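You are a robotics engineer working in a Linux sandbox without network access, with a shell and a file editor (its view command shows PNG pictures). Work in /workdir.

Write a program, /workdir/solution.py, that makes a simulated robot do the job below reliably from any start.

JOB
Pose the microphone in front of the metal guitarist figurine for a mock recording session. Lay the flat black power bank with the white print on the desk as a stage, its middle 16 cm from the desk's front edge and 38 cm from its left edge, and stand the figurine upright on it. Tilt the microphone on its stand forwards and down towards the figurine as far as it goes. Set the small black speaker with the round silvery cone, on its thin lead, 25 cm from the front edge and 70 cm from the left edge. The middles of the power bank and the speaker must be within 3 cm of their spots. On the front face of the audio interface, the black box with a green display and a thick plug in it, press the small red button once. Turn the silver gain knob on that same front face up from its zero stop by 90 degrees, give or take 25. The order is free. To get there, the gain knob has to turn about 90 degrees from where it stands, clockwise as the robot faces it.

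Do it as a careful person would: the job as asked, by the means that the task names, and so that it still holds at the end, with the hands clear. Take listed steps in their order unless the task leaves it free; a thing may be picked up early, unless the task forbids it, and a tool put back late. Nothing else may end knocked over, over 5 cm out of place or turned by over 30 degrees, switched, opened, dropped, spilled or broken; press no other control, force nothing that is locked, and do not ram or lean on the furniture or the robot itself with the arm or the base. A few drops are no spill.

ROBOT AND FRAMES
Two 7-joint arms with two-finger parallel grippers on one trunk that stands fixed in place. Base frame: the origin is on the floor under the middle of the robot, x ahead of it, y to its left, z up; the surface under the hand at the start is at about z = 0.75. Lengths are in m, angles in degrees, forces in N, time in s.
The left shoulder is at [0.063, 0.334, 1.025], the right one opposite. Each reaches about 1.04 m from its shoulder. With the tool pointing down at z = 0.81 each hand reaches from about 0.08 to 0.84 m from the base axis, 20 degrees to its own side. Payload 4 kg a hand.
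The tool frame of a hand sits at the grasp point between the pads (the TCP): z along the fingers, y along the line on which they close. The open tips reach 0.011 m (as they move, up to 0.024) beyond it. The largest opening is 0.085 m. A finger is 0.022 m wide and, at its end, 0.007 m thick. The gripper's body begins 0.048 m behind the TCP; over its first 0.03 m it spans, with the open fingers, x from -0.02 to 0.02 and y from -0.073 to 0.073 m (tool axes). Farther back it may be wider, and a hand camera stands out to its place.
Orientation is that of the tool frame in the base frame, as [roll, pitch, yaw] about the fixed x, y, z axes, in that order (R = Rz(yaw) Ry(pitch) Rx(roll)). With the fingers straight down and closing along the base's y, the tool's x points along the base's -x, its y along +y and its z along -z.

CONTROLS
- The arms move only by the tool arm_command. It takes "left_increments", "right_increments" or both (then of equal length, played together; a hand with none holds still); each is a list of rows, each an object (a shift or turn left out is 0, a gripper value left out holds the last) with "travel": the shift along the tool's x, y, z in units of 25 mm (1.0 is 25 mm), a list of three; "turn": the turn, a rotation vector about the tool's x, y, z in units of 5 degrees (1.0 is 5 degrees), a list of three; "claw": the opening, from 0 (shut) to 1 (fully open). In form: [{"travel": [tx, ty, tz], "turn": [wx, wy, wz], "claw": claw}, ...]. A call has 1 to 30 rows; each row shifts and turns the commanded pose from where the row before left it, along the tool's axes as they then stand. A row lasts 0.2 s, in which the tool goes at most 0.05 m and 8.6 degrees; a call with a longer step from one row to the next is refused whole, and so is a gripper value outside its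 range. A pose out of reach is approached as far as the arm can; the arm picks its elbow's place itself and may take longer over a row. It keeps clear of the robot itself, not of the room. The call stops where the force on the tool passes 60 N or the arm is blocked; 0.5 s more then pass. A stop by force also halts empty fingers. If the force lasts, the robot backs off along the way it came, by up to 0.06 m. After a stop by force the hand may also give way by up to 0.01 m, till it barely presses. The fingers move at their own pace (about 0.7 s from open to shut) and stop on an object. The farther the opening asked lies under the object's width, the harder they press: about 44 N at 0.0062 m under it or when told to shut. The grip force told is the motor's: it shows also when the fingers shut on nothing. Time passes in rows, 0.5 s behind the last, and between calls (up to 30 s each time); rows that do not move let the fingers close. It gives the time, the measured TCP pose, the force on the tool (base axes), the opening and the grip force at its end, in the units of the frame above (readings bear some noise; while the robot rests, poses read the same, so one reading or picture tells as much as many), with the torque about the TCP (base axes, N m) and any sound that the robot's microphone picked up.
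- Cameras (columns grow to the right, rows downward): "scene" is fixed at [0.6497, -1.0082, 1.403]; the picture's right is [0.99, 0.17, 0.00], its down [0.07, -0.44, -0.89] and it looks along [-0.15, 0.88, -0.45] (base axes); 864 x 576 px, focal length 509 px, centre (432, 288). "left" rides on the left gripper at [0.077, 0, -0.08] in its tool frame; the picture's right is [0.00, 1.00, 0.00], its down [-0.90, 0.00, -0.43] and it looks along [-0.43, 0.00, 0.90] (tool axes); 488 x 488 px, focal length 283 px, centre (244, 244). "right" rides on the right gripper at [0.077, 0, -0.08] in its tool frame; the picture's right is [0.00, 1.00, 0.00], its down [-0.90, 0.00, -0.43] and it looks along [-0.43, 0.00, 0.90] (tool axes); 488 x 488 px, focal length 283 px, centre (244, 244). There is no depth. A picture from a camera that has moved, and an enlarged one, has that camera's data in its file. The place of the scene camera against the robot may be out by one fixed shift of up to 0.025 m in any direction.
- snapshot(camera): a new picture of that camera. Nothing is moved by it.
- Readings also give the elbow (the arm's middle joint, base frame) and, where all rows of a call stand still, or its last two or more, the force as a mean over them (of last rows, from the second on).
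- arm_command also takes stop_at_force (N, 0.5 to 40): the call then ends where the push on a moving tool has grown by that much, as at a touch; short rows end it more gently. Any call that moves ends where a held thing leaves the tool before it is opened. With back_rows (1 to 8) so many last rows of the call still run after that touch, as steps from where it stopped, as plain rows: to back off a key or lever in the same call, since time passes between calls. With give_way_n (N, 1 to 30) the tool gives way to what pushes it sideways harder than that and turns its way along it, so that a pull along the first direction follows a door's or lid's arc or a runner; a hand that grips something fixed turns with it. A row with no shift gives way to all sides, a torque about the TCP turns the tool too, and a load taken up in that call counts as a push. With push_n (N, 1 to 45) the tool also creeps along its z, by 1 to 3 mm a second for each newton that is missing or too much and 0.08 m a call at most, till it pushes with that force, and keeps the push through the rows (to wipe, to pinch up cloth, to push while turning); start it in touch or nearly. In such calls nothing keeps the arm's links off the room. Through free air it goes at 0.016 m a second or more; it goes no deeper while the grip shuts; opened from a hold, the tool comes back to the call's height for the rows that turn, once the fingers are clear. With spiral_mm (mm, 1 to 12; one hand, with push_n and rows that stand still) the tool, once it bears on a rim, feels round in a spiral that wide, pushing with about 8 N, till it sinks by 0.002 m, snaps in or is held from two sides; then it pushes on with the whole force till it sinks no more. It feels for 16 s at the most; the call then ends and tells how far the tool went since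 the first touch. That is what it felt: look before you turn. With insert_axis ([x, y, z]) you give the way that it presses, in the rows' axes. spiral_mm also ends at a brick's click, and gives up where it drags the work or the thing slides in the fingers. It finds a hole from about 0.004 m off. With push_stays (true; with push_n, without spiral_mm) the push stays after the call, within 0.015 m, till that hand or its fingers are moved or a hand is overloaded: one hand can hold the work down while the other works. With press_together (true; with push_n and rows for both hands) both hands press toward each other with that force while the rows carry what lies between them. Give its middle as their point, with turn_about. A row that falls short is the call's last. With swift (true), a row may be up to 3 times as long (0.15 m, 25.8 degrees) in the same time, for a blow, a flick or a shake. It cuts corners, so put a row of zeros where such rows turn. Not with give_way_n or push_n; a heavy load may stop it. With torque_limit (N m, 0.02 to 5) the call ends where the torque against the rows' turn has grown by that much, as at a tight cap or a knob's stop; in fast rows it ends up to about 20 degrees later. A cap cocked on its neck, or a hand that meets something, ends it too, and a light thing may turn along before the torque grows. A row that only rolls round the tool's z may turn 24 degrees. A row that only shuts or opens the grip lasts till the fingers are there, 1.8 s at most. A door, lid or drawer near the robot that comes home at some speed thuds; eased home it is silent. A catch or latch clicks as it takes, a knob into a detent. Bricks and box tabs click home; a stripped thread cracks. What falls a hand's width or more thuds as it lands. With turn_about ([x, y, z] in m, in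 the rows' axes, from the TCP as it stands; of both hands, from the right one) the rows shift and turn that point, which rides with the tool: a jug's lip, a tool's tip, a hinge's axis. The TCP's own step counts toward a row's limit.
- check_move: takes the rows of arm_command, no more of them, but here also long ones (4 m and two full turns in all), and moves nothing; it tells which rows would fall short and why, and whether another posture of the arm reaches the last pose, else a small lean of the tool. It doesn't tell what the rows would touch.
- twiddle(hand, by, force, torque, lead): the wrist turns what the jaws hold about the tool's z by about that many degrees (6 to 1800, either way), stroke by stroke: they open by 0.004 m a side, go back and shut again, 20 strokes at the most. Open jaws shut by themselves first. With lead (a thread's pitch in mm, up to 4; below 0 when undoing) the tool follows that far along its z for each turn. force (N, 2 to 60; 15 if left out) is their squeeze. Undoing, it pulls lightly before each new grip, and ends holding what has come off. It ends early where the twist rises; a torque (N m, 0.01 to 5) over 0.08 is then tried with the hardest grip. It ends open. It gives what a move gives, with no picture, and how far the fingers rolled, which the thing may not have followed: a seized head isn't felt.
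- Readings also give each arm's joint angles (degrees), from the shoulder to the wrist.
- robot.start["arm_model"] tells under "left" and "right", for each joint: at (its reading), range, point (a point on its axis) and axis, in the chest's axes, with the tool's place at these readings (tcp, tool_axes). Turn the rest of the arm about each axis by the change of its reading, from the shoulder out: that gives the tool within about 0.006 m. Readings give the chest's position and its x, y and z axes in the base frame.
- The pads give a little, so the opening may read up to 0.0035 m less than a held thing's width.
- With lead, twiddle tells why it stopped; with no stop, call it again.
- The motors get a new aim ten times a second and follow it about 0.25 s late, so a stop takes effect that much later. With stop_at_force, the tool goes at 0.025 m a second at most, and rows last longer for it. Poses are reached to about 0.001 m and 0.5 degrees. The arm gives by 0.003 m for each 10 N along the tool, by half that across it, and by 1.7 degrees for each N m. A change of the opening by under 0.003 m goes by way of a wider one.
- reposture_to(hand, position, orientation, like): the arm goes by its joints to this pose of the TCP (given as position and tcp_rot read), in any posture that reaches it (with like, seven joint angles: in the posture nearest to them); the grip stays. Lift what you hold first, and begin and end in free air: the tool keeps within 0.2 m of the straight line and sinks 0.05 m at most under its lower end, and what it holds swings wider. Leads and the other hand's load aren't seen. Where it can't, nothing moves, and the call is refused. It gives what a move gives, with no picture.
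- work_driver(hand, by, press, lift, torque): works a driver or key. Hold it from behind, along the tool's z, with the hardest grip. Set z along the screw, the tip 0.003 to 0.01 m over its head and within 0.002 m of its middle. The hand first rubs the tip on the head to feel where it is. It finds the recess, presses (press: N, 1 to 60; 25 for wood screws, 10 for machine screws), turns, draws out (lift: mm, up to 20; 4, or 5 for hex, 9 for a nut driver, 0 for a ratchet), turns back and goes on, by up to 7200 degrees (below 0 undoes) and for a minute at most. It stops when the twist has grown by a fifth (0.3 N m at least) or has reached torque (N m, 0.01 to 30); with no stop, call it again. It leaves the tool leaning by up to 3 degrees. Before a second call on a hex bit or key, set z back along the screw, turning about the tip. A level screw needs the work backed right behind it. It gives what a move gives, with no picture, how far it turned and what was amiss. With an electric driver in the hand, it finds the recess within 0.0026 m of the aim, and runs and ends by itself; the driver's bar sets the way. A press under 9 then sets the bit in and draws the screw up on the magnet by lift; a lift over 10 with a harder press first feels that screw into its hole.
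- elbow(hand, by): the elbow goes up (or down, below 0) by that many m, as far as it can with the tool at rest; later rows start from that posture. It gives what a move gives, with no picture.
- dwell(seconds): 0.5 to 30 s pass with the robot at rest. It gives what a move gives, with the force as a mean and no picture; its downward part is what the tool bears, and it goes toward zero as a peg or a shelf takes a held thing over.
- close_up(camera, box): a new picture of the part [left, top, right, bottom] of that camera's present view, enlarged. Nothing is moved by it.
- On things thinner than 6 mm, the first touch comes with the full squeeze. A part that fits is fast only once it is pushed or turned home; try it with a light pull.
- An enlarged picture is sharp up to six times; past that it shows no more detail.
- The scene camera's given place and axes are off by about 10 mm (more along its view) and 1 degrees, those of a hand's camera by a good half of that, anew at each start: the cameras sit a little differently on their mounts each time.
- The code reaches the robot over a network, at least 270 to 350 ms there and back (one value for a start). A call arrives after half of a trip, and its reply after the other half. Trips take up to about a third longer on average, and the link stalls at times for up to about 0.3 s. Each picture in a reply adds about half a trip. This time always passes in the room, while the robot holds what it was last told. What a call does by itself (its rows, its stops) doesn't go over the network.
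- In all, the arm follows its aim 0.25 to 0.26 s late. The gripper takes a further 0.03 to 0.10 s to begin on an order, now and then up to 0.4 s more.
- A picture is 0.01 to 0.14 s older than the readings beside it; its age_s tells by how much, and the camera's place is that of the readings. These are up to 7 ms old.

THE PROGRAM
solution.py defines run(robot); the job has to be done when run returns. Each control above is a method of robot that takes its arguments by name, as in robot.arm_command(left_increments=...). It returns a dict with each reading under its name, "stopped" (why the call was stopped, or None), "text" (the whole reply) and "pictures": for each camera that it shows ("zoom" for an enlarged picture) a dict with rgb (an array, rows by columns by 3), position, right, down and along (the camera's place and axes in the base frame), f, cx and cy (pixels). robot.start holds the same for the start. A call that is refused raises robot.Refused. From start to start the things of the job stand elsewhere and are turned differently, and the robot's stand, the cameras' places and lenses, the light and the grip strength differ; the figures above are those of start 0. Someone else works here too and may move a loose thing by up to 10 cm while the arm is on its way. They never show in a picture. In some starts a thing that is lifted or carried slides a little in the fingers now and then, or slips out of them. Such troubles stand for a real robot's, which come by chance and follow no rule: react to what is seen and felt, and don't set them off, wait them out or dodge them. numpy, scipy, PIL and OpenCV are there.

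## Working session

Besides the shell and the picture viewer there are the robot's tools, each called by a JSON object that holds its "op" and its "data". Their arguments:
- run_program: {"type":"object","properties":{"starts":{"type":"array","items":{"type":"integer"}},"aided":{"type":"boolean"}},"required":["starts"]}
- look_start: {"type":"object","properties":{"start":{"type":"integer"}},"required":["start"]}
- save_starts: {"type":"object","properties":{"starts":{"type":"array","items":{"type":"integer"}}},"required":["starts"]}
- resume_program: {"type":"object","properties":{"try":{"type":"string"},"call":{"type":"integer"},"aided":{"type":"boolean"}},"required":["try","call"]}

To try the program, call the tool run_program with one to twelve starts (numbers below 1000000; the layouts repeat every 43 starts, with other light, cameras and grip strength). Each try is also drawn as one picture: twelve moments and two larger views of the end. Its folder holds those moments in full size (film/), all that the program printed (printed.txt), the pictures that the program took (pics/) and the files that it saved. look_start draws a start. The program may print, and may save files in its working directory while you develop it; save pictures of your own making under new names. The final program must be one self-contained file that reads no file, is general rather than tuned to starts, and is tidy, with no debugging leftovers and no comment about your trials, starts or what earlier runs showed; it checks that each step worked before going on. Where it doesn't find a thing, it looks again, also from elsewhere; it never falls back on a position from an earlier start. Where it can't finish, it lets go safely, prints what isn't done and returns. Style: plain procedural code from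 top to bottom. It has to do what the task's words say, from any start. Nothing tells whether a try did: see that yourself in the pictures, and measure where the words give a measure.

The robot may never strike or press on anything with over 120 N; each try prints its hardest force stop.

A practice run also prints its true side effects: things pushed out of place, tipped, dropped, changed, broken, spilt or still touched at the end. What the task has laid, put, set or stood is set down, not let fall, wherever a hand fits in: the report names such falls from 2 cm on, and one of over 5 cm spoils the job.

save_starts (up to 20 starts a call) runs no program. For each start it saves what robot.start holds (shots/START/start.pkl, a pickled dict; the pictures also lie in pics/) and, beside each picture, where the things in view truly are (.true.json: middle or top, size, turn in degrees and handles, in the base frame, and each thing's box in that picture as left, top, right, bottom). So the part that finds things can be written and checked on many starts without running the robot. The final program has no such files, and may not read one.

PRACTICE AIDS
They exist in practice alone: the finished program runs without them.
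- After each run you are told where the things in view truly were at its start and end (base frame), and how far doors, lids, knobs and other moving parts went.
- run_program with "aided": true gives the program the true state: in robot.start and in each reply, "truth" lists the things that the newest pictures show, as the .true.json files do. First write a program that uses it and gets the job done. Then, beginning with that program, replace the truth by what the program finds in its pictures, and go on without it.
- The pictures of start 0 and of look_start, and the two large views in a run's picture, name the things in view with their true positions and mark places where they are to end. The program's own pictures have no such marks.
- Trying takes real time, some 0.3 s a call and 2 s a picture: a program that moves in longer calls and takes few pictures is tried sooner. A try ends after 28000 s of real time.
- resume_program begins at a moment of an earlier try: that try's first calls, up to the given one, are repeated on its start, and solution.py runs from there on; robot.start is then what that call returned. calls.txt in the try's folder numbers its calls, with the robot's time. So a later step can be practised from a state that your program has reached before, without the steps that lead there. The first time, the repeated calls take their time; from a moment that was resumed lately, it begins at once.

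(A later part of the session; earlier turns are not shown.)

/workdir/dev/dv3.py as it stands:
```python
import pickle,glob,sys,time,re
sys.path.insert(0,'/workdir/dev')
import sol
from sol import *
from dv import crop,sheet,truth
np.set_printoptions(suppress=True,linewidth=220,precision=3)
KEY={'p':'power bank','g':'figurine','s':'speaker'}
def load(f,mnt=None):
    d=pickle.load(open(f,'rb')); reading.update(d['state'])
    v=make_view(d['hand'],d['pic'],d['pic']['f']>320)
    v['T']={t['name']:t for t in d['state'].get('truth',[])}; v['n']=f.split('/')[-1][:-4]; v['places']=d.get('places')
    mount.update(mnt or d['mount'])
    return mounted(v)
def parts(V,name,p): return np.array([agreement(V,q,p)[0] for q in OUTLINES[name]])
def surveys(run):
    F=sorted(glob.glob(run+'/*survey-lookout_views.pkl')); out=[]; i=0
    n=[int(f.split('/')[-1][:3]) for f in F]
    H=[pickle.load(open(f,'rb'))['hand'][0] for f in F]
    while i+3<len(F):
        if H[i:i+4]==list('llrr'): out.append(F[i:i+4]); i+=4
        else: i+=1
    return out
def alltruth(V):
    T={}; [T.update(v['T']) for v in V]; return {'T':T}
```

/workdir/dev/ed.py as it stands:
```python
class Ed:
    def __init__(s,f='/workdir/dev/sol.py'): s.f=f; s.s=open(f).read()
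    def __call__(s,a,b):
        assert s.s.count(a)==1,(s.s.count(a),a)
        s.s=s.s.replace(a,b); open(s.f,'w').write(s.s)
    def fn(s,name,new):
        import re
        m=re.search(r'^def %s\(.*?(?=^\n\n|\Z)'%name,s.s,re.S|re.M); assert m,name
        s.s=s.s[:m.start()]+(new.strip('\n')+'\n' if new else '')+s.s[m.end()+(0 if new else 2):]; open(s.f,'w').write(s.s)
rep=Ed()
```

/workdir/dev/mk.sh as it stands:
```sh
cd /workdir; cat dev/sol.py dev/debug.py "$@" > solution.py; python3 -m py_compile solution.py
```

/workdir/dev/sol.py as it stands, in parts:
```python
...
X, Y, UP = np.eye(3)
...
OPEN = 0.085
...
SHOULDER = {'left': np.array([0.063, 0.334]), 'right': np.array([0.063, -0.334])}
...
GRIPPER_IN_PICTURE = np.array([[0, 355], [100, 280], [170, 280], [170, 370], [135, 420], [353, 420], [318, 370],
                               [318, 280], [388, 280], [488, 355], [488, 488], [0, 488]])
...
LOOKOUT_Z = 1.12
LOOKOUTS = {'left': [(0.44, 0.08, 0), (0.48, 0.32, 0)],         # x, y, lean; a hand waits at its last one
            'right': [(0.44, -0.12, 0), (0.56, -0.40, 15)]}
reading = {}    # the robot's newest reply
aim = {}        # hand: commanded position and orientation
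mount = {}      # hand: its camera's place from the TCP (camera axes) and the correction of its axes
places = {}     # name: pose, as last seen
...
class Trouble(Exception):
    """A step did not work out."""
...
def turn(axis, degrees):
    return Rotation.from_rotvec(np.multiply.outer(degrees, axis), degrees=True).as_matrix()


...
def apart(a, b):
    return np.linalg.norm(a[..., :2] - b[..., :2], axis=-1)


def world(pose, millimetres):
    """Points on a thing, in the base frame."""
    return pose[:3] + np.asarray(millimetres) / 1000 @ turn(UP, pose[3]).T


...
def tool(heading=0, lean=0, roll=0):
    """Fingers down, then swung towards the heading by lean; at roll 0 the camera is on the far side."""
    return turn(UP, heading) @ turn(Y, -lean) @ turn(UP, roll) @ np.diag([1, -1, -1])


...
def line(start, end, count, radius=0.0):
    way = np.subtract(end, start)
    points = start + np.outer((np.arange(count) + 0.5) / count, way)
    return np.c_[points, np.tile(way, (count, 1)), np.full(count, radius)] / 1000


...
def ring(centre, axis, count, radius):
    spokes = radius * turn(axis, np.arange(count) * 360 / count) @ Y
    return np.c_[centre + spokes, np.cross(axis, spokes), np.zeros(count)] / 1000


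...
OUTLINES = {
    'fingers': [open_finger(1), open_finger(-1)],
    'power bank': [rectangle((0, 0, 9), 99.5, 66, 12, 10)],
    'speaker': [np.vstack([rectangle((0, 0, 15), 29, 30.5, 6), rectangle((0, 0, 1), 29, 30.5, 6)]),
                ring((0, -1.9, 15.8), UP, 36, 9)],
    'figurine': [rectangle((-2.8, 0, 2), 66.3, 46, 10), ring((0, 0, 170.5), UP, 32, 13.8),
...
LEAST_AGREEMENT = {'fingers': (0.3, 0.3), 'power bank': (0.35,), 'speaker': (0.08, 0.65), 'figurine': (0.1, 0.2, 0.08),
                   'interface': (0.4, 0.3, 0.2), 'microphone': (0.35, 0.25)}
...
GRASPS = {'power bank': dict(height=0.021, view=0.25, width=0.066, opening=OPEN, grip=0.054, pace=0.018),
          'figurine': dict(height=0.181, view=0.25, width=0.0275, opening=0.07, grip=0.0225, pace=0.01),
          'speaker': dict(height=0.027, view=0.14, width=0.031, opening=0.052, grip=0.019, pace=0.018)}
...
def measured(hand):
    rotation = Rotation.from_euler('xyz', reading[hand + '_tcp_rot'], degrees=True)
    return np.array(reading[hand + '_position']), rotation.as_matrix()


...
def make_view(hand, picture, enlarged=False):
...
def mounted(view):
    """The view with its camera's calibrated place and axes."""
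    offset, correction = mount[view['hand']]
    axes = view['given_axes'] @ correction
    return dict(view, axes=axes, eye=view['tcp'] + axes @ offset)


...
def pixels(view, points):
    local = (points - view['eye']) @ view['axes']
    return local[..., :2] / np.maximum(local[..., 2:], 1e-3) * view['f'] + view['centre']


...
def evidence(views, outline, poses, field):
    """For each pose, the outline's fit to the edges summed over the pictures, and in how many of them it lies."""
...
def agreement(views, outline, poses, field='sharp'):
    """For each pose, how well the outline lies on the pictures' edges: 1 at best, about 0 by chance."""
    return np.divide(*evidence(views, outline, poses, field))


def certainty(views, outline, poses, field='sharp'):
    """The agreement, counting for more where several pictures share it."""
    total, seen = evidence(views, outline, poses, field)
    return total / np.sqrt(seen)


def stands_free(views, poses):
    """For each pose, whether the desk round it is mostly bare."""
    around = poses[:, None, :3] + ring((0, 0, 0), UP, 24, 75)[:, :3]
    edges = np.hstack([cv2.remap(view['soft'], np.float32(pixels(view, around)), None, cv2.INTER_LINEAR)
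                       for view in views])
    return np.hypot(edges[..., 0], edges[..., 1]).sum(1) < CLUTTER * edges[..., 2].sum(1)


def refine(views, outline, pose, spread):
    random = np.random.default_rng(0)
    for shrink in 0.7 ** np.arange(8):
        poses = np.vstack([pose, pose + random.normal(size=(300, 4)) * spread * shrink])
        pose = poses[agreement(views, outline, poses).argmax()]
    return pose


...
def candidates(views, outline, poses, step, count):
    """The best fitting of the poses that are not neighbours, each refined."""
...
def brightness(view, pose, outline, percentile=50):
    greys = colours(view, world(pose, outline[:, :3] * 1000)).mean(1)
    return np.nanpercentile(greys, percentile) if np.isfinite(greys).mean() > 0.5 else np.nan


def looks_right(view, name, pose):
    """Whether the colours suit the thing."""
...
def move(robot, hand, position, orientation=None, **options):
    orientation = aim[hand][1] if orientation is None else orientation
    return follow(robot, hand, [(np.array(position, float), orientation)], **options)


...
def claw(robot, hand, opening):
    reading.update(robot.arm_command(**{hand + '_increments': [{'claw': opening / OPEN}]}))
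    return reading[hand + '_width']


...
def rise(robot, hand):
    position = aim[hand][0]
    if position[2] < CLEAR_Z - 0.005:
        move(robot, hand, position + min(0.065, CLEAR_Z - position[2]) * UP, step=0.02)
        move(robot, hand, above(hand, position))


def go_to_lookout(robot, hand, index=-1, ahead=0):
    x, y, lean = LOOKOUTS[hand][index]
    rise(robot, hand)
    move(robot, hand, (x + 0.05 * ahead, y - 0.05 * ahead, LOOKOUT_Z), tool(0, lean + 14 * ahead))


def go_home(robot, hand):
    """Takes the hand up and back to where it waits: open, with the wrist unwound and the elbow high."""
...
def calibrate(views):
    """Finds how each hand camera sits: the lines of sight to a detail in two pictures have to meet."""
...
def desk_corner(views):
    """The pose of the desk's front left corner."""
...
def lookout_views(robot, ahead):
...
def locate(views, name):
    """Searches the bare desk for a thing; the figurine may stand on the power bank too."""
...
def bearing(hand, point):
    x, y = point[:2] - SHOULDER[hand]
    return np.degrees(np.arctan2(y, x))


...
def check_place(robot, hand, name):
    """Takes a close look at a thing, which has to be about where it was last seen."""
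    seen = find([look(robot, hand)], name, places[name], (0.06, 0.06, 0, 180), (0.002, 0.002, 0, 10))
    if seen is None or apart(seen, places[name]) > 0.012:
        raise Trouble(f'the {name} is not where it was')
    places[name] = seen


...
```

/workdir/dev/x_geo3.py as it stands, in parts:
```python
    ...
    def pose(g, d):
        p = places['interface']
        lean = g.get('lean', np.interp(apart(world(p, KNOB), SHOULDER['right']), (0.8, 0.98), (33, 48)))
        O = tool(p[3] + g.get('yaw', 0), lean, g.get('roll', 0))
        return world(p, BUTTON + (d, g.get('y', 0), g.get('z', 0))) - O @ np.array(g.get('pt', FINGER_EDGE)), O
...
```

View /workdir/runs/031_start39/film.png

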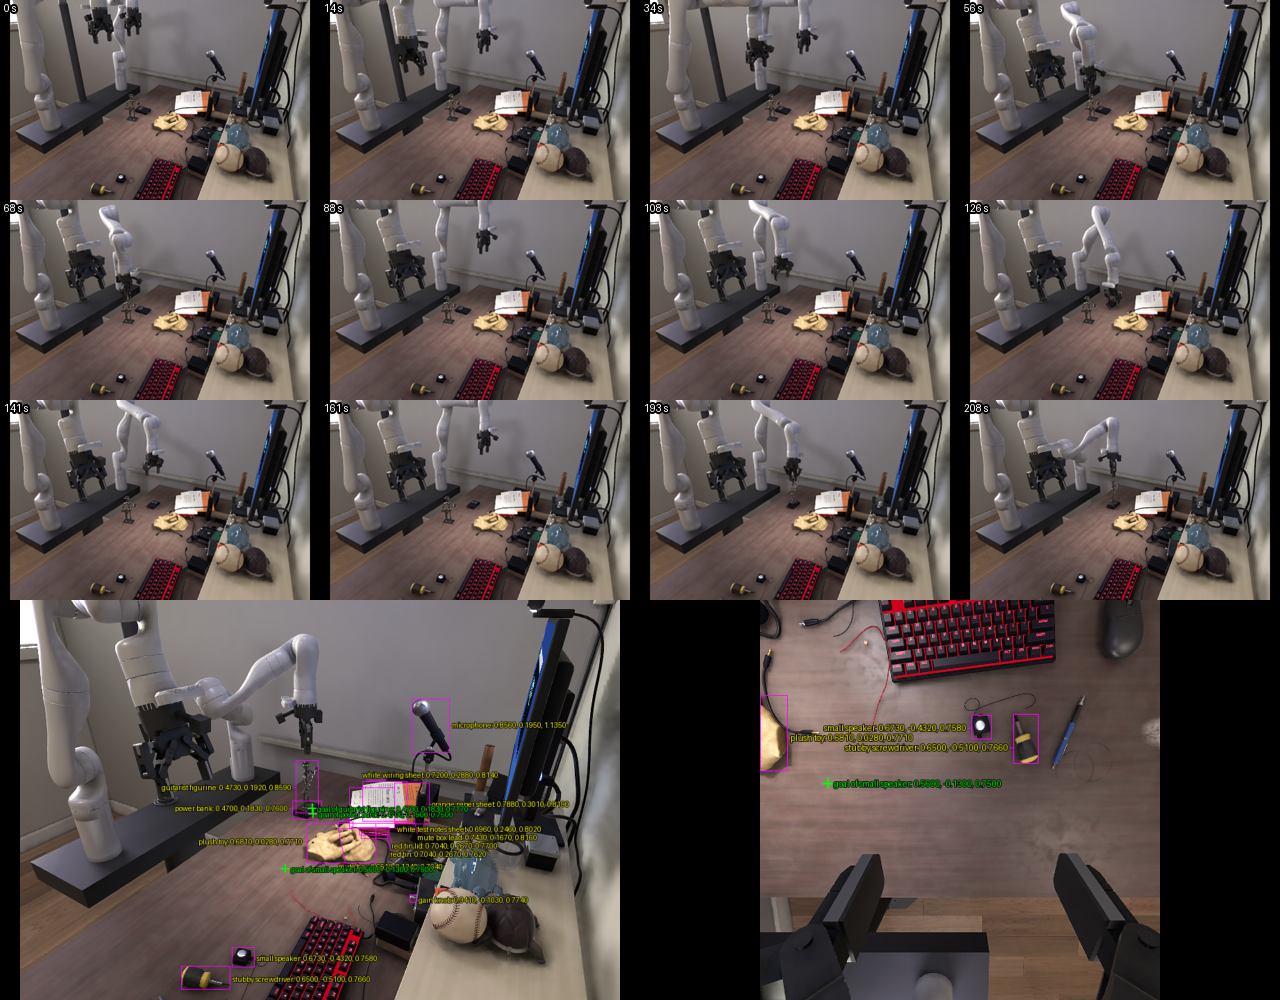

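```bash
cd /workdir/dev && python3 - <<'E'
from ed import rep
rep.fn('go_home','''def go_home(robot, hand):
    """Takes the hand up and back to where it waits, open and with the elbow high."""
    rise(robot, hand)
    move(robot, hand, aim[hand][0], tool(bearing(hand, aim[hand][0])))
    go_to_lookout(robot, hand)
    reading.update(robot.elbow(hand=hand, by=0.1))
    claw(robot, hand, OPEN)
''')
rep.fn('go_to_lookout','''def go_to_lookout(robot, hand, index=-1, ahead=0):
    """Goes there straight, or by the joints if one of them is at its end."""
    x, y, lean = LOOKOUTS[hand][index]
    position, orientation = [x + 0.05 * ahead, y - 0.05 * ahead, LOOKOUT_Z], tool(0, lean + 14 * ahead)
    rise(robot, hand)
    try:
        move(robot, hand, position, orientation)
    except FellShort:
        angles = Rotation.from_matrix(orientation).as_euler('xyz', degrees=True).tolist()
        reading.update(robot.reposture_to(hand=hand, position=position, orientation=angles, like=EASY_POSTURE))
        aim[hand] = measured(hand)
''')
rep('''    """A step did not work out."""
''','''    """A step did not work out."""


class FellShort(Trouble):
    """A hand did not reach its pose."""
''')
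rep("raise Trouble(f'the {hand} hand fell short')","raise FellShort(f'the {hand} hand fell short')")
rep('''CAMERA = np.array''','''EASY_POSTURE = [10, 15, 0, 75, 0, 90, 0]        # joint angles: the elbow high, the wrist unwound
CAMERA = np.array''')
E
cat > xs3.py <<'E'

def _run(robot):
    reading.update(robot.start)
    for h in SHOULDER: aim[h] = measured(h)
    lookout_views(robot, 0)
E
cd /workdir; sh dev/mk.sh dev/xs3.py
cat > dev/dv4.py <<'E'
from dv3 import *
import json,os
from PIL import Image
def rawpic(f):
    j=json.load(open(f[:-4]+'.json')); j['rgb']=np.array(Image.open(f).convert('RGB')); return j
def axes_of(p): return Rotation.from_matrix(np.c_[p['right'],p['down'],p['along']]).as_matrix()
CMD=[('left',(0.46,0.3,1.15),tool(0,0,-90)),('right',(0.46,-0.3,1.15),tool(0,0,90))]+[(h,(x,y,LOOKOUT_Z),tool(0,l)) for h in LOOKOUTS for x,y,l in LOOKOUTS[h]]
class Raw:
    def __init__(s,d):
        s.d=d; s.F=[f for f in sorted(glob.glob(d+'/pics/*.png')) if 'scene' not in f]
        P=[rawpic(f) for f in s.F[2:8]]; s.c={}
        for h in SHOULDER:
            I=[i for i in range(6) if CMD[i][0]==h]
            s.c[h]=(np.mean([axes_of(P[i]).T@(np.array(CMD[i][1])-P[i]['position']) for i in I],0),Rotation.from_matrix([axes_of(P[i]).T@CMD[i][2] for i in I]).mean().as_matrix())
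        c='/tmp/mnt_'+os.path.basename(d)+'.pkl'
        if not os.path.exists(c):
            calibrate([s.raw(f) for f in s.F[:8]]); pickle.dump(dict(mount),open(c,'wb'))
        s.m=pickle.load(open(c,'rb'))
    def raw(s,f):
        p=rawpic(f); h='left' if 'left' in f else 'right'; A=axes_of(p)
        reading[h+'_position']=p['position']+A@s.c[h][0]; reading[h+'_tcp_rot']=Rotation.from_matrix(A@s.c[h][1]).as_euler('xyz',degrees=True)
        return make_view(h,p,'zoom' in f)
    def view(s,f): mount.update(s.m); return mounted(s.raw(f))
    def first(s): return [s.view(f) for f in s.F[:8]]
E
cat > dev/j1.py <<'E'
from dv4 import *
from scipy.signal import find_peaks
for d in sorted(glob.glob('/workdir/runs/02[789]_start*')):
    R=Raw(d); V=R.first(); c=desk_corner(V)
    start=c-[0,0.35,0,0]
    pieces=np.split(line((20, 0, 0), (230, 0, 0), 45), 3)
    poses = start + np.outer(np.arange(0, 0.65, 0.001), np.r_[turn(UP, start[3]) @ Y, 0])
    S=np.array([agreement(V,p,poses) for p in pieces]); m=S.mean(0)
    pk=find_peaks(m,height=0.15,distance=4)[0][:4]
    print(d[-11:],c,' '.join('%.3f:%.2f/%.2f'%(poses[i,1],m[i],S[:,i].min()) for i in pk),flush=True)
E
cd dev; time python3 j1.py
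```

```text
/027_start0 [0.26  0.514 0.75  0.158] 0.514:0.38/0.26 0.529:0.18/0.06 0.537:0.17/0.12 0.567:0.31/0.28
027_start10 [0.26  0.563 0.75  0.111] 0.563:0.40/0.29 0.579:0.28/0.22 0.626:0.29/0.25 0.640:0.50/0.41
027_start11 [ 0.21   0.564  0.75  -0.019] 0.564:0.32/0.24 0.584:0.31/0.24 0.627:0.32/0.21 0.640:0.57/0.56
027_start12 [0.309 0.562 0.75  0.178] 0.562:0.41/0.32 0.579:0.23/0.16 0.625:0.25/0.23 0.639:0.52/0.47
027_start13 [ 0.261  0.614  0.75  -0.071] 0.614:0.37/0.30 0.630:0.38/0.32 0.687:0.37/0.34 0.704:0.35/0.30
027_start17 [ 0.261  0.513  0.75  -0.094] 0.513:0.36/0.26 0.535:0.21/0.14 0.564:0.23/0.21 0.576:0.36/0.32
027_start18 [0.309 0.514 0.75  0.133] 0.514:0.32/0.22 0.535:0.19/0.11 0.566:0.22/0.19 0.579:0.38/0.36
/027_start3 [0.259 0.564 0.75  0.116] 0.564:0.36/0.25 0.585:0.29/0.23 0.626:0.20/0.20 0.639:0.38/0.37
/027_start4 [0.309 0.613 0.75  0.196] 0.613:0.48/0.38 0.630:0.30/0.23 0.686:0.29/0.27 0.702:0.47/0.43
/027_start6 [0.259 0.565 0.75  0.101] 0.565:0.31/0.20 0.581:0.28/0.21 0.585:0.27/0.23 0.628:0.23/0.21
/027_start8 [0.26  0.612 0.75  0.022] 0.612:0.39/0.27 0.628:0.41/0.33 0.682:0.30/0.26 0.698:0.60/0.56
/027_start9 [0.309 0.615 0.75  0.079] 0.615:0.45/0.34 0.631:0.35/0.32 0.689:0.28/0.21 0.701:0.40/0.30
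028_start20 [0.209 0.565 0.75  0.033] 0.565:0.34/0.25 0.584:0.35/0.31 0.628:0.28/0.23 0.641:0.47/0.39
028_start21 [ 0.261  0.514  0.75  -0.124] 0.514:0.36/0.25 0.538:0.20/0.14 0.566:0.19/0.14 0.577:0.26/0.25
028_start22 [ 0.261  0.613  0.75  -0.108] 0.613:0.34/0.22 0.629:0.42/0.34 0.685:0.29/0.25 0.701:0.52/0.41
028_start23 [0.261 0.562 0.75  0.036] 0.562:0.36/0.25 0.581:0.26/0.20 0.626:0.23/0.21 0.640:0.48/0.43
028_start24 [ 0.262  0.613  0.75  -0.202] 0.613:0.37/0.27 0.629:0.35/0.30 0.684:0.27/0.24 0.699:0.49/0.38
028_start25 [ 0.211  0.614  0.75  -0.162] 0.614:0.36/0.28 0.631:0.34/0.32 0.643:0.15/0.12 0.685:0.36/0.29
028_start26 [0.311 0.563 0.75  0.015] 0.563:0.40/0.28 0.579:0.23/0.14 0.625:0.26/0.24 0.639:0.49/0.45
028_start27 [ 0.261  0.615  0.75  -0.15 ] 0.615:0.45/0.36 0.632:0.34/0.29 0.690:0.29/0.27 0.706:0.36/0.25
028_start28 [ 0.31   0.563  0.75  -0.101] 0.563:0.41/0.30 0.582:0.22/0.15 0.626:0.22/0.21 0.641:0.51/0.45
028_start29 [0.309 0.613 0.75  0.177] 0.613:0.36/0.27 0.629:0.33/0.26 0.685:0.21/0.10 0.701:0.38/0.23
028_start30 [0.259 0.562 0.75  0.181] 0.562:0.42/0.31 0.584:0.25/0.18 0.623:0.27/0.22 0.637:0.50/0.45
028_start31 [0.257 0.562 0.75  0.275] 0.562:0.38/0.30 0.582:0.27/0.22 0.623:0.20/0.18 0.636:0.42/0.36
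029_start32 [ 0.26   0.613  0.75  -0.088] 0.613:0.34/0.22 0.629:0.36/0.30 0.686:0.32/0.30 0.702:0.49/0.38
029_start33 [0.209 0.612 0.75  0.264] 0.612:0.40/0.27 0.629:0.35/0.33 0.640:0.17/0.13 0.685:0.44/0.34
029_start34 [ 0.312  0.564  0.75  -0.226] 0.564:0.36/0.24 0.581:0.26/0.17 0.626:0.23/0.21 0.634:0.23/0.21
029_start35 [0.26  0.514 0.75  0.041] 0.514:0.39/0.28 0.530:0.17/0.11 0.537:0.20/0.17 0.568:0.24/0.22
029_start36 [0.31  0.563 0.75  0.113] 0.563:0.41/0.26 0.579:0.26/0.18 0.625:0.25/0.24 0.639:0.55/0.53
029_start37 [0.258 0.612 0.75  0.217] 0.612:0.35/0.23 0.627:0.39/0.32 0.683:0.27/0.25 0.700:0.50/0.41
029_start38 [0.259 0.612 0.75  0.045] 0.612:0.40/0.26 0.629:0.35/0.30 0.686:0.37/0.34 0.703:0.48/0.44
029_start39 [0.308 0.563 0.75  0.047] 0.563:0.41/0.27 0.584:0.25/0.18 0.624:0.24/0.21 0.637:0.44/0.40
029_start40 [ 0.209  0.581  0.75  -0.013] 0.566:0.23/0.20 0.581:0.30/0.25 0.629:0.31/0.21 0.642:0.49/0.41
029_start41 [ 0.261  0.514  0.75  -0.11 ] 0.514:0.32/0.23 0.536:0.20/0.12 0.566:0.17/0.14 0.578:0.27/0.23
029_start42 [ 0.311  0.562  0.75  -0.059] 0.562:0.34/0.23 0.580:0.26/0.20 0.624:0.23/0.21 0.638:0.46/0.38
real	1m38.056s
user	1m39.305s
sys	0m3.963s
```

{"op": "resume_program", "data": {"try": "029_start39", "call": 126}}

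```text
start 39: the program ran to its end; ended at 285 s after 9 calls; force stops 0; side effects: none; picture: runs/032_start39/film.png
truly, at the start (base frame, m): power bank middle [0.448, 0.079, 0.76], turned -90.0 degrees; desk front strip top [0.455, -0.3, 0.75], turned -90.0 degrees; guitarist figurine middle [0.453, -0.036, 0.839], turned -11.0 degrees; microphone middle [0.856, 0.195, 1.135], turned to -20.0 degrees (shut -25.0, open 25.0); gain knob middle [0.941, -0.103, 0.774], turned to 0.0 degrees (shut 0.0, open 270.0); small speaker middle [0.673, -0.432, 0.758], turned -166.0 degrees
truly, at the end (base frame, m): power bank middle [0.469, 0.181, 0.76], turned 180.0 degrees; desk front strip top [0.455, -0.3, 0.75], turned -90.0 degrees; guitarist figurine middle [0.474, 0.189, 0.859], turned 65.0 degrees; microphone middle [0.856, 0.195, 1.135], turned to -20.0 degrees (shut -25.0, open 25.0); gain knob middle [0.941, -0.103, 0.774], turned to 0.0 degrees (shut 0.0, open 270.0); small speaker middle [0.56, -0.137, 0.758], turned -166.0 degrees; stubby screwdriver middle [0.65, -0.51, 0.766], turned 20.0 degrees; white wiring sheet middle [0.72, 0.288, 0.814], its own corners [[0.613, 0.358, 0.82], [0.69, 0.168, 0.78], [0.828, 0.22, 0.798], [0.749, 0.409, 0.846]], 100% lying open; white test notes sheet middle [0.696, 0.246, 0.802], its own corners [[0.59, 0.318, 0.806], [0.665, 0.124, 0.778], [0.803, 0.176, 0.785], [0.727, 0.366, 0.836]], 100% lying open; space key middle [0.779, -0.403, 0.775], slid to -0.0 (shut 0.0, open 0.004); left alt key middle [0.77, -0.332, 0.775], slid to -0.0 (shut 0.0, open 0.004); system key middle [0.767, -0.309, 0.775], slid to -0.0 (shut 0.0, open 0.004); microphone lead middle [0.856, 0.239, 0.959];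 red tin lid middle [0.704, 0.267, 0.77], turned -72.0 degrees; left control key middle [0.765, -0.285, 0.775], slid to -0.0 (shut 0.0, open 0.004); v key middle [0.795, -0.379, 0.775], slid to -0.0 (shut 0.0, open 0.004)
truly, parts that move: microphone turns from -25 (shut) to 25 (open) degrees: -20 at the start, -20 to -20 on the way, -20 at the end; gain knob turns from 0 (shut) to 270 (open) degrees: 0 at the start, 0 to 0 on the way, 0 at the end; left control key slides from 0 (shut) to 4 (open) mm: -0 at the start, -0 to -0 on the way, -0 at the end; mute button slides from 0 (shut) to 3 (open) mm: -0 at the start, -0 to -0 on the way, -0 at the end; system key slides from 0 (shut) to 4 (open) mm: -0 at the start, -0 to -0 on the way, -0 at the end; left shift key slides from 0 (shut) to 4 (open) mm: -0 at the start, -0 to -0 on the way, -0 at the end; head thumb screw turns from 0 (shut) to 180 (open) degrees: 0 at the start, 0 to 0 on the way, 0 at the end; space key slides from 0 (shut) to 4 (open) mm: -0 at the start, -0 to -0 on the way, -0 at the end
```

```bash
cd /workdir; grep -v PIC runs/032_start39/log.txt | cut -c1-260; cat > dev/j2.py <<'E'
from dv4 import *
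out=[]
for d in sorted(glob.glob('/workdir/runs/02[2789]_start*')):
    R=Raw(d); V=R.first(); c=desk_corner(V)
    start=c.copy(); start[1]=0.2
    pieces=np.split(line((20, 0, 0), (230, 0, 0), 45), 3)
    poses = start + np.outer(np.arange(0, 0.65, 0.001), np.r_[turn(UP, start[3]) @ Y, 0])
    S=np.array([agreement(V,p,poses) for p in pieces]); m=S.mean(0); lo=S.min(0)
    t=np.floor((c[1]-0.5)/0.05)*0.05+0.514
    pre=poses[:,1]<t-0.006; on=abs(poses[:,1]-t)<0.004
    out.append((m[pre].max(),lo[pre].max(),m[on].max(),lo[on].max()))
out=np.sort(out,0); print('clutter mean/min top', out[-4:,0],out[-4:,1],'edge mean/min bottom',out[:4,2],out[:4,3])
R=Raw('/workdir/runs/029_start42'); V=R.first(); places['desk']=desk_corner(V)
for V in ([R.view(f) for f in R.F[-8:-4]],[R.view(f) for f in R.F[-8:]]):
    for yaw in (11,101,-79,191):
        p=refine(V,np.vstack(OUTLINES['speaker']),np.array([0.559,-0.137,0.75,yaw]),np.array([.002,.002,0,5]))
        print(p,parts(V,'speaker',p),stands_free(V,p[None]),[bool(looks_right(v,'speaker',p)) for v in V],[round(float(agreement([v],OUTLINES['speaker'][1],p)[0]),2) for v in V])
    print(locate(V,'speaker'))
E
cd dev; python3 j2.py
```

```text
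1 267 lookout_views/go_to_lookout l [0.44, 0.0796, 1.1187] F [0.2, 0.3, 0.7] w 0.085 q [31, 20, -4, 69, 1, 92, -34] e [0.19, 0.27, 1.42]   
3 270 lookout_views/go_to_lookout l [0.4798, 0.3171, 1.1216] F [0.1, 0.4, -0.5] w 0.085 q [5, 15, 4, 76, -1, 90, -1] e [0.16, 0.33, 1.43]   
5 272 lookout_views/go_to_lookout r [0.5586, -0.1375, 0.9992] F [0.3, 0.2, 0.3] w 0.0514 q [54, 69, 113, 72, -76, 117, -175] e [0.3, -0.02, 1.17]   
6 281 lookout_views/go_to_lookout r [0.4402, -0.1194, 1.1199] F [0.6, 0.3, -0.2] w 0.0514 q [36, 17, 10, 73, -3, 90, -26] e [0.16, -0.26, 1.43]   
8 284 lookout_views/go_to_lookout r [0.5591, -0.4007, 1.1204] F [0.4, 0.1, 0.5] w 0.0514 q [4, 15, 20, 78, -9, 73, 15] e [0.17, -0.33, 1.43]   
clutter mean/min top [0.165 0.169 0.173 0.181] [0.094 0.101 0.114 0.148] edge mean/min bottom [0.232 0.309 0.311 0.315] [0.198 0.199 0.206 0.207]
[ 0.559 -0.139  0.75   9.916] [0.366 0.677] [ True] [True, False, True, True] [0.9, 0.0, 0.6, 0.53]
[  0.559  -0.139   0.75  101.182] [0.288 0.642] [ True] [True, False, True, True] [0.76, 0.0, 0.33, 0.84]
[  0.561  -0.14    0.75  -79.569] [0.24  0.677] [ True] [True, False, True, True] [0.83, 0.0, 0.73, 0.47]
[  0.56  -0.14   0.75 189.81] [0.312 0.566] [ True] [True, False, True, True] [0.59, 0.0, 0.26, 0.84]
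[ 0.559 -0.139  0.75  10.116]
[ 0.559 -0.138  0.75  10.583] [0.355 0.676] [ True] [True, False, True, True, True, False, True, True] [0.87, 0.0, 0.51, 0.63, 0.84, 0.0, 0.77, 0.27]
[  0.559  -0.139   0.75  100.788] [0.305 0.639] [ True] [True, False, True, True, True, False, True, True] [0.75, 0.0, 0.32, 0.85, 0.77, 0.0, 0.61, 0.47]
[  0.561  -0.139   0.75  -79.487] [0.273 0.657] [ True] [True, False, True, True, True, False, True, True] [0.77, 0.0, 0.65, 0.49, 0.76, 0.0, 0.87, 0.23]
[  0.56   -0.14    0.75  191.742] [0.282 0.625] [ True] [True, False, True, True, True, False, True, True] [0.69, 0.0, 0.32, 0.75, 0.72, 0.0, 0.72, 0.47]
[  0.56   -0.139   0.75  -80.161]
```

{"op": "resume_program", "data": {"try": "031_start39", "call": 96}}

```text
start 39: the program ran to its end; ended at 226 s after 9 calls; force stops 0; side effects: none; picture: runs/033_start39/film.png
truly, at the start (base frame, m): power bank middle [0.448, 0.079, 0.76], turned -90.0 degrees; desk front strip top [0.455, -0.3, 0.75], turned -90.0 degrees; guitarist figurine middle [0.453, -0.036, 0.839], turned -11.0 degrees; microphone middle [0.856, 0.195, 1.135], turned to -20.0 degrees (shut -25.0, open 25.0); gain knob middle [0.941, -0.103, 0.774], turned to 0.0 degrees (shut 0.0, open 270.0); small speaker middle [0.673, -0.432, 0.758], turned -166.0 degrees
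truly, at the end (base frame, m): power bank middle [0.47, 0.183, 0.76], turned -179.0 degrees; desk front strip top [0.455, -0.3, 0.75], turned -90.0 degrees; guitarist figurine middle [0.473, 0.192, 0.859], turned 66.0 degrees; microphone middle [0.856, 0.195, 1.135], turned to -20.0 degrees (shut -25.0, open 25.0); gain knob middle [0.941, -0.103, 0.774], turned to 0.0 degrees (shut 0.0, open 270.0); small speaker middle [0.673, -0.432, 0.758], turned -166.0 degrees; stubby screwdriver middle [0.65, -0.51, 0.766], turned 20.0 degrees; white wiring sheet middle [0.72, 0.288, 0.814], its own corners [[0.613, 0.358, 0.82], [0.69, 0.168, 0.78], [0.828, 0.22, 0.798], [0.749, 0.409, 0.846]], 100% lying open; white test notes sheet middle [0.696, 0.246, 0.802], its own corners [[0.59, 0.318, 0.806], [0.665, 0.124, 0.778], [0.803, 0.176, 0.785], [0.727, 0.366, 0.836]], 100% lying open; speaker lead middle [0.713, -0.458, 0.751]; space key middle [0.779, -0.403, 0.775], slid to -0.0 (shut 0.0, open 0.004); left alt key middle [0.77, -0.332, 0.775], slid to -0.0 (shut 0.0, open 0.004); system key middle [0.767, -0.309, 0.775], slid to -0.0 (shut 0.0, open 0.004); red tin lid middle [0.704, 0.267, 0.77], turned -72.0 degrees; microphone lead middle [0.856, 0.239, 0.959]; left control key middle [0.765, -0.285, 0.775], slid to -0.0 (shut 0.0, open 0.004)
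truly, parts that move: microphone turns from -25 (shut) to 25 (open) degrees: -20 at the start, -20 to -20 on the way, -20 at the end; gain knob turns from 0 (shut) to 270 (open) degrees: 0 at the start, 0 to 0 on the way, 0 at the end; head thumb screw turns from 0 (shut) to 180 (open) degrees: 0 at the start, 0 to 0 on the way, 0 at the end; mute button slides from 0 (shut) to 3 (open) mm: -0 at the start, -0 to -0 on the way, -0 at the end; space key slides from 0 (shut) to 4 (open) mm: -0 at the start, -0 to -0 on the way, -0 at the end; left alt key slides from 0 (shut) to 4 (open) mm: -0 at the start, -0 to -0 on the way, -0 at the end; system key slides from 0 (shut) to 4 (open) mm: -0 at the start, -0 to -0 on the way, -0 at the end; left control key slides from 0 (shut) to 4 (open) mm: -0 at the start, -0 to -0 on the way, -0 at the end
```

```bash
cd /workdir/dev; grep -v PIC ../runs/033_start39/log.txt | cut -c1-170 | head -3; python3 - <<'E'
from ed import rep
rep("(scores.mean(0) > 0.28)","(scores.mean(0) > 0.21)")
E
cat > j3.py <<'E'
from dv4 import *
from multiprocessing import Pool
cv2.setNumThreads(1)
def cands(views,name,poses,step):
    P=OUTLINES[name]
    C=[p for p in candidates(views,np.vstack(P),poses,step,16) if any(looks_right(v,name,p) for v in views)]
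    C=[(sum(certainty(views,q,p)[0] for q in P),p,parts(views,name,p)) for p in C]
    C.sort(key=lambda c:-c[0]); store[name]=C
    return C[0][1] if C else None
sol.best_pose=cands; store={}
def job(d):
    R=Raw(d); V=R.first(); places['desk']=desk_corner(V); out=[]
    for tag,F in (('first',R.F[8:12]),('last',R.F[-4:] if not d.endswith('42') else R.F[-8:-4])):
        if tag=='last' and d.endswith('39'): continue
        V=[R.view(f) for f in F]
        for name in GRASPS: places[name]=locate(V,name); out.append((d[-11:],tag,name,store[name]))
    return out
if __name__=='__main__':
    with Pool(2) as p: res=sum(p.map(job,sorted(glob.glob('/workdir/runs/02[789]_start*')),1),[])
    pickle.dump(res,open('/tmp/j3.pkl','wb'))
E
cat > j4.py <<'E'
from dv3 import *
res=pickle.load(open('/tmp/j3.pkl','rb'))
for name in GRASPS:
    T=[];Fa=[]
    for d,tag,n,C in res:
        if n!=name: continue
        T.append((C[0][0],*C[0][2]))
        for c in C[1:]:
            if apart(c[1],C[0][1])>0.02: Fa.append((c[0]/C[0][0],*c[2],*c[1][:2]))
    T=np.array(T);Fa=np.array(Fa)
    print(name,LEAST_AGREEMENT[name],len(T)); print(' true lowest\n',np.sort(T,0)[:6].T)
    print(' false, best ratio\n',Fa[np.argsort(-Fa[:,0])[:5]])
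    if name=='speaker': print(' false, best ring\n',Fa[np.argsort(-Fa[:,2])[:6]])
E
export OMP_NUM_THREADS=1 OPENBLAS_NUM_THREADS=1; time python3 j3.py; python3 j4.py
```

```text
1 207 lookout_views/go_to_lookout l [0.4662, 0.1844, 0.9986] F [0.1, 0.0, 0.2] w 0.0709 q [61, 69, 121, 94, -65, 117, -175] e [0.26, -0.01, 1.17]   
2 215 lookout_views/go_to_lookout l [0.4405, 0.0797, 1.1204] F [-0.1, -0.7, 0.3] w 0.0709 q [39, 20, 10, 69, -3, 92, -31] e [0.17, 0.24, 1.42]   
4 218 lookout_views/go_to_lookout l [0.4801, 0.3207, 1.1209] F [0.4, -0.3, -0.8] w 0.0709 q [13, 14, 17, 76, -4, 90, 3] e [0.16, 0.31, 1.43]   
power bank (0.35,) 69
 true lowest
 [[0.791 0.793 0.805 0.815 0.853 0.853]
 [0.472 0.486 0.496 0.498 0.507 0.511]]
 false, best ratio
 [[0.753 0.489 0.332 0.111]
 [0.745 0.489 0.39  0.014]
 [0.717 0.513 0.416 0.159]
 [0.693 0.478 0.374 0.088]
 [0.688 0.44  0.392 0.202]]
figurine (0.1, 0.2, 0.08) 69
 true lowest
 [[0.932 1.065 1.253 1.275 1.432 1.458]
 [0.222 0.222 0.262 0.29  0.291 0.292]
 [0.01  0.164 0.219 0.267 0.301 0.304]
 [0.107 0.116 0.145 0.147 0.15  0.154]]
 false, best ratio
 [[0.984 0.339 0.146 0.071 0.329 0.088]
 [0.984 0.323 0.179 0.053 0.33  0.097]
 [0.98  0.322 0.178 0.073 0.316 0.09 ]
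 [0.979 0.324 0.175 0.073 0.316 0.09 ]
 [0.965 0.318 0.165 0.079 0.316 0.085]]
speaker (0.08, 0.65) 69
 true lowest
 [[1.086 1.122 1.129 1.147 1.162 1.177]
 [0.246 0.258 0.28  0.28  0.294 0.295]
 [0.581 0.624 0.642 0.663 0.667 0.677]]
 false, best ratio
 [[ 0.817  0.36   0.589  0.719 -0.305]
 [ 0.814  0.349  0.535  0.715 -0.28 ]
 [ 0.808  0.367  0.584  0.769 -0.304]
 [ 0.798  0.335  0.533  0.716 -0.283]
 [ 0.798  0.335  0.533  0.716 -0.283]]
 false, best ring
 [[ 0.451  0.38   0.631  0.719 -0.303]
 [ 0.427  0.346  0.613  0.72  -0.306]
 [ 0.427  0.346  0.613  0.72  -0.306]
 [ 0.467  0.355  0.603  0.718 -0.252]
 [ 0.569  0.383  0.601  0.719 -0.303]
 [ 0.456  0.374  0.594  0.719 -0.253]]
real	6m24.670s
user	11m27.078s
sys	0m2.546s
```

```bash
cd /workdir/dev; cat > j5.py <<'E'
from dv4 import *
import warnings; warnings.simplefilter('ignore')
res=pickle.load(open('/tmp/j3.pkl','rb'))
T=[];Fa=[]
for d,tag,n,C in res:
    if n=='figurine' and (C[0][2]<np.array(LEAST_AGREEMENT[n])*1.2).any(): print('FIG',d,tag,[(c[1],c[2]) for c in C[:1]],[(c[1],c[2]) for c in C if (c[2]>LEAST_AGREEMENT[n]).all()][:1])
    if n!='speaker': continue
    R=Raw('/workdir/runs/'+d.strip('/')); F=R.F[8:12] if tag=='first' else R.F[-4:] if not d.endswith('42') else R.F[-8:-4]
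    V=[R.view(f) for f in F]
    for k,c in enumerate(C):
        if k and (apart(c[1],C[0][1])<0.02 or c[2][1]<0.4): continue
        p=c[1]
        B=np.array([[brightness(v,p,ring((0,-1.9,16),UP,8,4)),brightness(v,p,ring((0,-1.9,16),UP,16,12)),brightness(v,p,ring((0,0,0),UP,24,32),30)] for v in V])
        row=[c[2][1],np.nanmax(B[:,0]/B[:,1]),np.nanmin(B[:,1]/B[:,2]),np.nanmax(B[:,0]),*p[:2]]
        (Fa if k else T).append(row)
        if not k and c[2][1]<0.68: print(d,tag,np.array(row))
T=np.array(T);Fa=np.array(Fa); pickle.dump((T,Fa),open('/tmp/j5.pkl','wb'))
print('true pct\n',np.percentile(T,[0,3,50,97,100],axis=0)); print('false',len(Fa),'\n',np.percentile(Fa,[0,3,50,97,100],axis=0))
for r in (0.6,0.7,0.8): print(r,np.sort(Fa[Fa[:,2]<r][:,0])[-5:])
E
python3 j5.py
```

```text
/027_start4 last [  0.624   4.028   0.402 254.846   0.561  -0.084]
028_start31 first [  0.667   8.497   0.452 254.34    0.646  -0.41 ]
FIG 029_start32 first [(array([ 0.323, -0.017,  0.75 ,  1.687]), array([0.327, 0.01 , 0.233], dtype=float32))] []
FIG 029_start33 first [(array([   0.268,   -0.034,    0.75 , -188.544]), array([0.41 , 0.219, 0.228], dtype=float32))] [(array([   0.268,   -0.034,    0.75 , -188.544]), array([0.41 , 0.219, 0.228], dtype=float32))]
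029_start33 first [  0.663   5.995   0.45  243.997   0.606  -0.28 ]
029_start38 last [  0.581   5.414   0.379 254.881   0.511  -0.09 ]
029_start40 last [  0.642   4.897   0.418 254.188   0.46   -0.117]
FIG 029_start41 first [(array([  0.4  ,  -0.186,   0.75 , 122.217]), array([0.383, 0.164, 0.25 ], dtype=float32))] []
029_start42 last [  0.677   5.541   0.392 254.896   0.559  -0.139]
true pct
 [[  0.581   3.315   0.377 214.755   0.458  -0.477]
 [  0.643   3.578   0.392 232.898   0.46   -0.417]
 [  0.826   4.816   0.446 254.426   0.56   -0.16 ]
 [  0.898   6.497   0.526 254.958   0.703  -0.083]
 [  0.899   8.497   0.543 254.99    0.737  -0.068]]
false 339 
 [[  0.4     1.804   0.305  29.643   0.663  -0.579]
 [  0.421   1.833   0.36   34.741   0.667  -0.528]
 [  0.527   2.356   0.592  99.987   0.721  -0.285]
 [  0.589   4.345   1.106 129.821   0.792  -0.252]
 [  0.631   4.632   1.436 160.132   0.799   0.063]]
0.6 [0.58  0.58  0.581 0.582 0.584]
0.7 [0.594 0.601 0.603 0.613 0.613]
0.8 [0.601 0.603 0.613 0.613 0.631]
```

```bash
cd /workdir/dev; cat > j6.py <<'E'
from dv4 import *
import warnings; warnings.simplefilter('ignore')
rows=[]
for s,p in ((32,[0.323,-0.017,0.75,1.7]),(33,[0.268,-0.034,0.75,-188.5]),(41,[0.4,-0.186,0.75,122.2])):
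    R=Raw(f'/workdir/runs/029_start{s}'); V=[R.view(f) for f in R.F[8:16]]; p=np.array(p)
    print(s,[f[-13:-4] for f in R.F[8:17]])
    print([ (round(float(a[0]),2),round(float(b[0]),2)) for a,b in (evidence([v],OUTLINES['figurine'][1],p,'sharp') for v in V)], parts(V,'figurine',refine(V,np.vstack(OUTLINES['figurine']),p,np.array([.002,.002,0,5]))))
    row=[]
    for v in (V[0],V[2],V[4],V[6]):
        im=cv2.resize(v['rgb'],None,fx=2,fy=2,interpolation=cv2.INTER_CUBIC)
        for q in OUTLINES['figurine'][:2]:
            for u in pixels(v,world(p,q[::2,:3]*1000)): cv2.circle(im,tuple(np.int32(u*2+1)),1,(0,255,0),-1)
        c=np.clip(np.int32(pixels(v,world(p,(0,0,110)))*2),150,976-150)
        row.append(im[c[1]-150:c[1]+150,c[0]-150:c[0]+150])
    rows.append(np.hstack(row))
Image.fromarray(np.vstack(rows)).save('/workdir/pics/j6.png')
B=[]
for f in sorted(glob.glob('/workdir/runs/0[23][127]_start*/*pick-check_place.pkl')):
    d=pickle.load(open(f,'rb'))
    if d['hand']!='right' or 'mount' not in d: continue
    v=load(f); t=v['T'].get('small speaker')
    if t is None or apart(np.array(t['centre']),v['tcp'])>0.03: continue
    p=refine([v],np.vstack(OUTLINES['speaker']),np.r_[t['centre'][:2],0.75,t['yaw']],np.array([.001,.001,0,3]))
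    b=[brightness(v,p,ring((0,-1.9,16),UP,8,4)),brightness(v,p,ring((0,-1.9,16),UP,16,12)),brightness(v,p,ring((0,0,0),UP,24,32),30)]
    B.append([*parts([v],'speaker',p),b[0],b[0]/b[1],b[0]/b[2]])
print(len(B)); print(np.percentile(B,[0,3,50,97,100],axis=0))
T,Fa=pickle.load(open('/tmp/j5.pkl','rb'))
print(np.sort(T[:,1]*T[:,2])[:5],np.sort(Fa[:,1]*Fa[:,2])[-30::5],np.sort(Fa[:,3])[-12:],Fa[Fa[:,3]>135][:,0])
E
python3 j6.py
```

```text
32 ['/018_left', '/020_left', '023_right', '025_right', '/028_left', '/030_left', '033_right', '035_right', '/039_left']
[(0.01, 0.8), (0.0, 0.8), (0.0, 0.8), (0.0, 0.8), (0.43, 1.0), (0.0, 0.8), (0.0, 0.8), (0.0, 0.8)] [0.29  0.463 0.274]
33 ['/018_left', '/020_left', '023_right', '025_right', '/028_left', '/030_left', '033_right', '035_right', '/039_left']
[(0.0, 0.8), (0.0, 0.8), (0.18, 0.8), (0.0, 0.8), (0.1, 0.8), (0.0, 0.8), (0.04, 0.8), (0.0, 0.8)] [0.403 0.254 0.208]
41 ['/018_left', '/020_left', '023_right', '025_right', '/028_left', '/030_left', '033_right', '035_right', '/039_left']
[(0.0, 0.8), (0.0, 0.8), (0.18, 1.0), (0.0, 0.8), (0.23, 0.8), (0.0, 0.8), (0.18, 1.0), (0.0, 0.8)] [0.353 0.411 0.227]
54
[[  0.413   0.813 143.965   3.588   1.699]
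 [  0.448   0.824 192.498   3.692   1.829]
 [  0.533   0.879 246.725   5.062   2.336]
 [  0.613   0.909 254.816   6.805   3.106]
 [  0.629   0.916 254.924   7.461   3.249]]
[1.613 1.62  1.665 1.732 1.746] [2.37  2.434 2.525 2.57  2.683 3.064] [129.804 129.824 129.824 130.527 134.049 134.4   134.4   135.129 135.129 138.548 143.612 160.132] [0.549 0.549 0.447 0.443 0.49 ]
```

View /workdir/pics/j6.png

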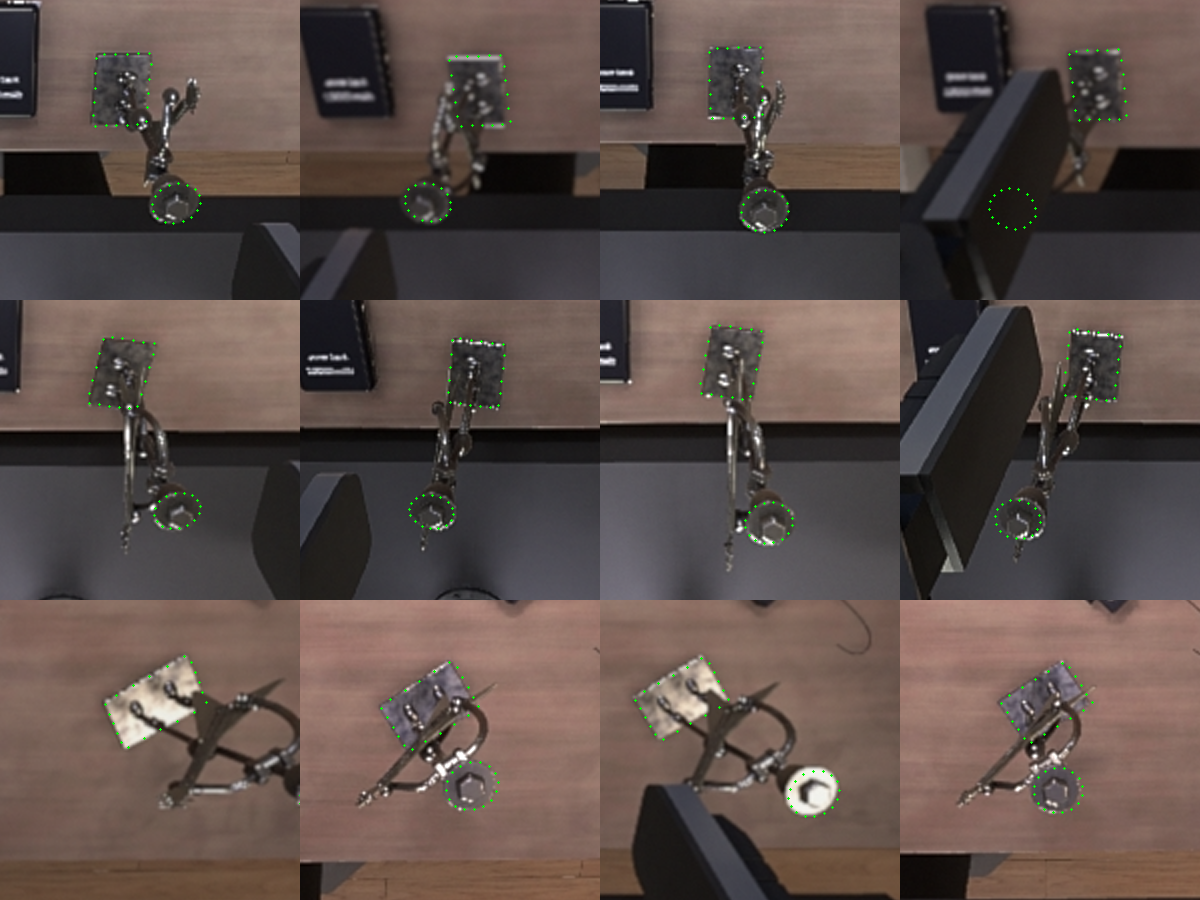

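```bash
cd /workdir/dev; cat > j7.py <<'E'
from dv4 import *
import warnings; warnings.simplefilter('ignore')
free=np.ones((488,488),np.uint8); cv2.fillPoly(free,[GRIPPER_IN_PICTURE],0); free=cv2.erode(free,np.ones((31,31)),borderValue=0,borderType=cv2.BORDER_CONSTANT)
A=Rotation.from_matrix(np.c_[[0,1,0],[-.9,0,-.43],[-.43,0,.9]]).as_matrix()
xs,ys=np.arange(0.22,0.58,0.02),np.arange(0.3,-0.36,-0.02)
P=np.stack(np.meshgrid(xs,ys,[0.92],indexing='ij'),-1)[:,:,0]
def cover(a):
    n=0
    for h in LOOKOUTS:
        for x,y,l in LOOKOUTS[h]:
            R=tool(0,l+14*a); v=dict(eye=np.array([x+.05*a,y-.05*a,LOOKOUT_Z])+R@CAMERA,axes=R@A,f=283,centre=np.array([244,244]))
            n=n+cv2.remap(free,np.float32(pixels(v,P)),None,cv2.INTER_NEAREST)
    return n
C=[cover(0),cover(0)+cover(1),cover(0)+cover(1)+cover(-0.8)]
for i in range(len(xs)): print('%.2f'%xs[i],'  '.join(''.join(str(n) if n else '.' for n in c[i]) for c in C))
res=pickle.load(open('/tmp/j3.pkl','rb')); T=[];Fa=[]
for d,tag,n,C in res:
    if n!='speaker': continue
    R=Raw('/workdir/runs/'+d.strip('/')); F=R.F[8:12] if tag=='first' else R.F[-4:] if not d.endswith('42') else R.F[-8:-4]
    V=[R.view(f) for f in F]
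    for k,c in enumerate(C):
        if k and (apart(c[1],C[0][1])<0.02 or c[2][1]<0.5): continue
        (Fa if k else T).append(max(agreement([v],OUTLINES[n][1],c[1])[0] for v in V if looks_right(v,n,c[1])))
print(np.sort(T)[:8],np.sort(Fa)[-8:])
E
python3 j7.py
```

```text
0.22 1111....1111111...1111111........  1111....1111111...1111111........  221111212222221.112222322.......1
0.24 1111....1111111...1111111........  1111....1111111...1111111........  2111.1222223311.112223321....1122
0.26 111.....1111111...1111111........  111.....1111111...1111111........  211..1223333311.112333321....2222
0.28 111.....1111111...1111111........  111.....1111111...1111111........  322111223444333222333332211111222
0.30 111....12111111...1111112........  111....121222221111122223111.....  322111245455444333334443422211222
0.32 111.....2211111...1111122........  111.....221222211.111223311......  333222235544444332333434422111221
0.34 211.....2221211...1111222.......1  322111..222232211.111233311.....1  544333235554544332333444422111222
0.36 222111111223322222222222111111111  333221111224433332222333222111111  555443334546655554444444333222322
0.38 222111111233322222222222111111112  333221111234433332222333222111112  555443334556655554444444333222323
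0.40 222222222333222222222222111111112  333332222334333332222333222111112  555554444556555554444444333222223
0.42 222222222233222222222221111111112  343332222235333332222332223111112  565554444457555554444543334222223
0.44 222222222233222222222221111111112  344432222235443332222332333111112  566654443357665554434554444221223
0.46 222222222232222222222221111111112  334442222233445332222333332111112  556664443355667554433555554332223
0.48 122222222222222222222211111111111  234443333333555444444433332222222  356665544445777666555655554433333
0.50 122222222222222222222212111111111  234443333334554444444434332222222  356665544446776666555656554433333
0.52 122222222212222222222212221111111  234444444434554444444434442222222  345555444434554444444445553333333
0.54 112222222211222222222112222222211  224444444433554444444334443333322  335555444433554444444345554444433
0.56 112222222211222222222112222222211  224444444433554444444334443333322  224444444433554444444345554444433
[0.646 0.697 0.773 0.773 0.791 0.804 0.806 0.817] [0.59  0.593 0.594 0.601 0.603 0.613 0.613 0.631]
```

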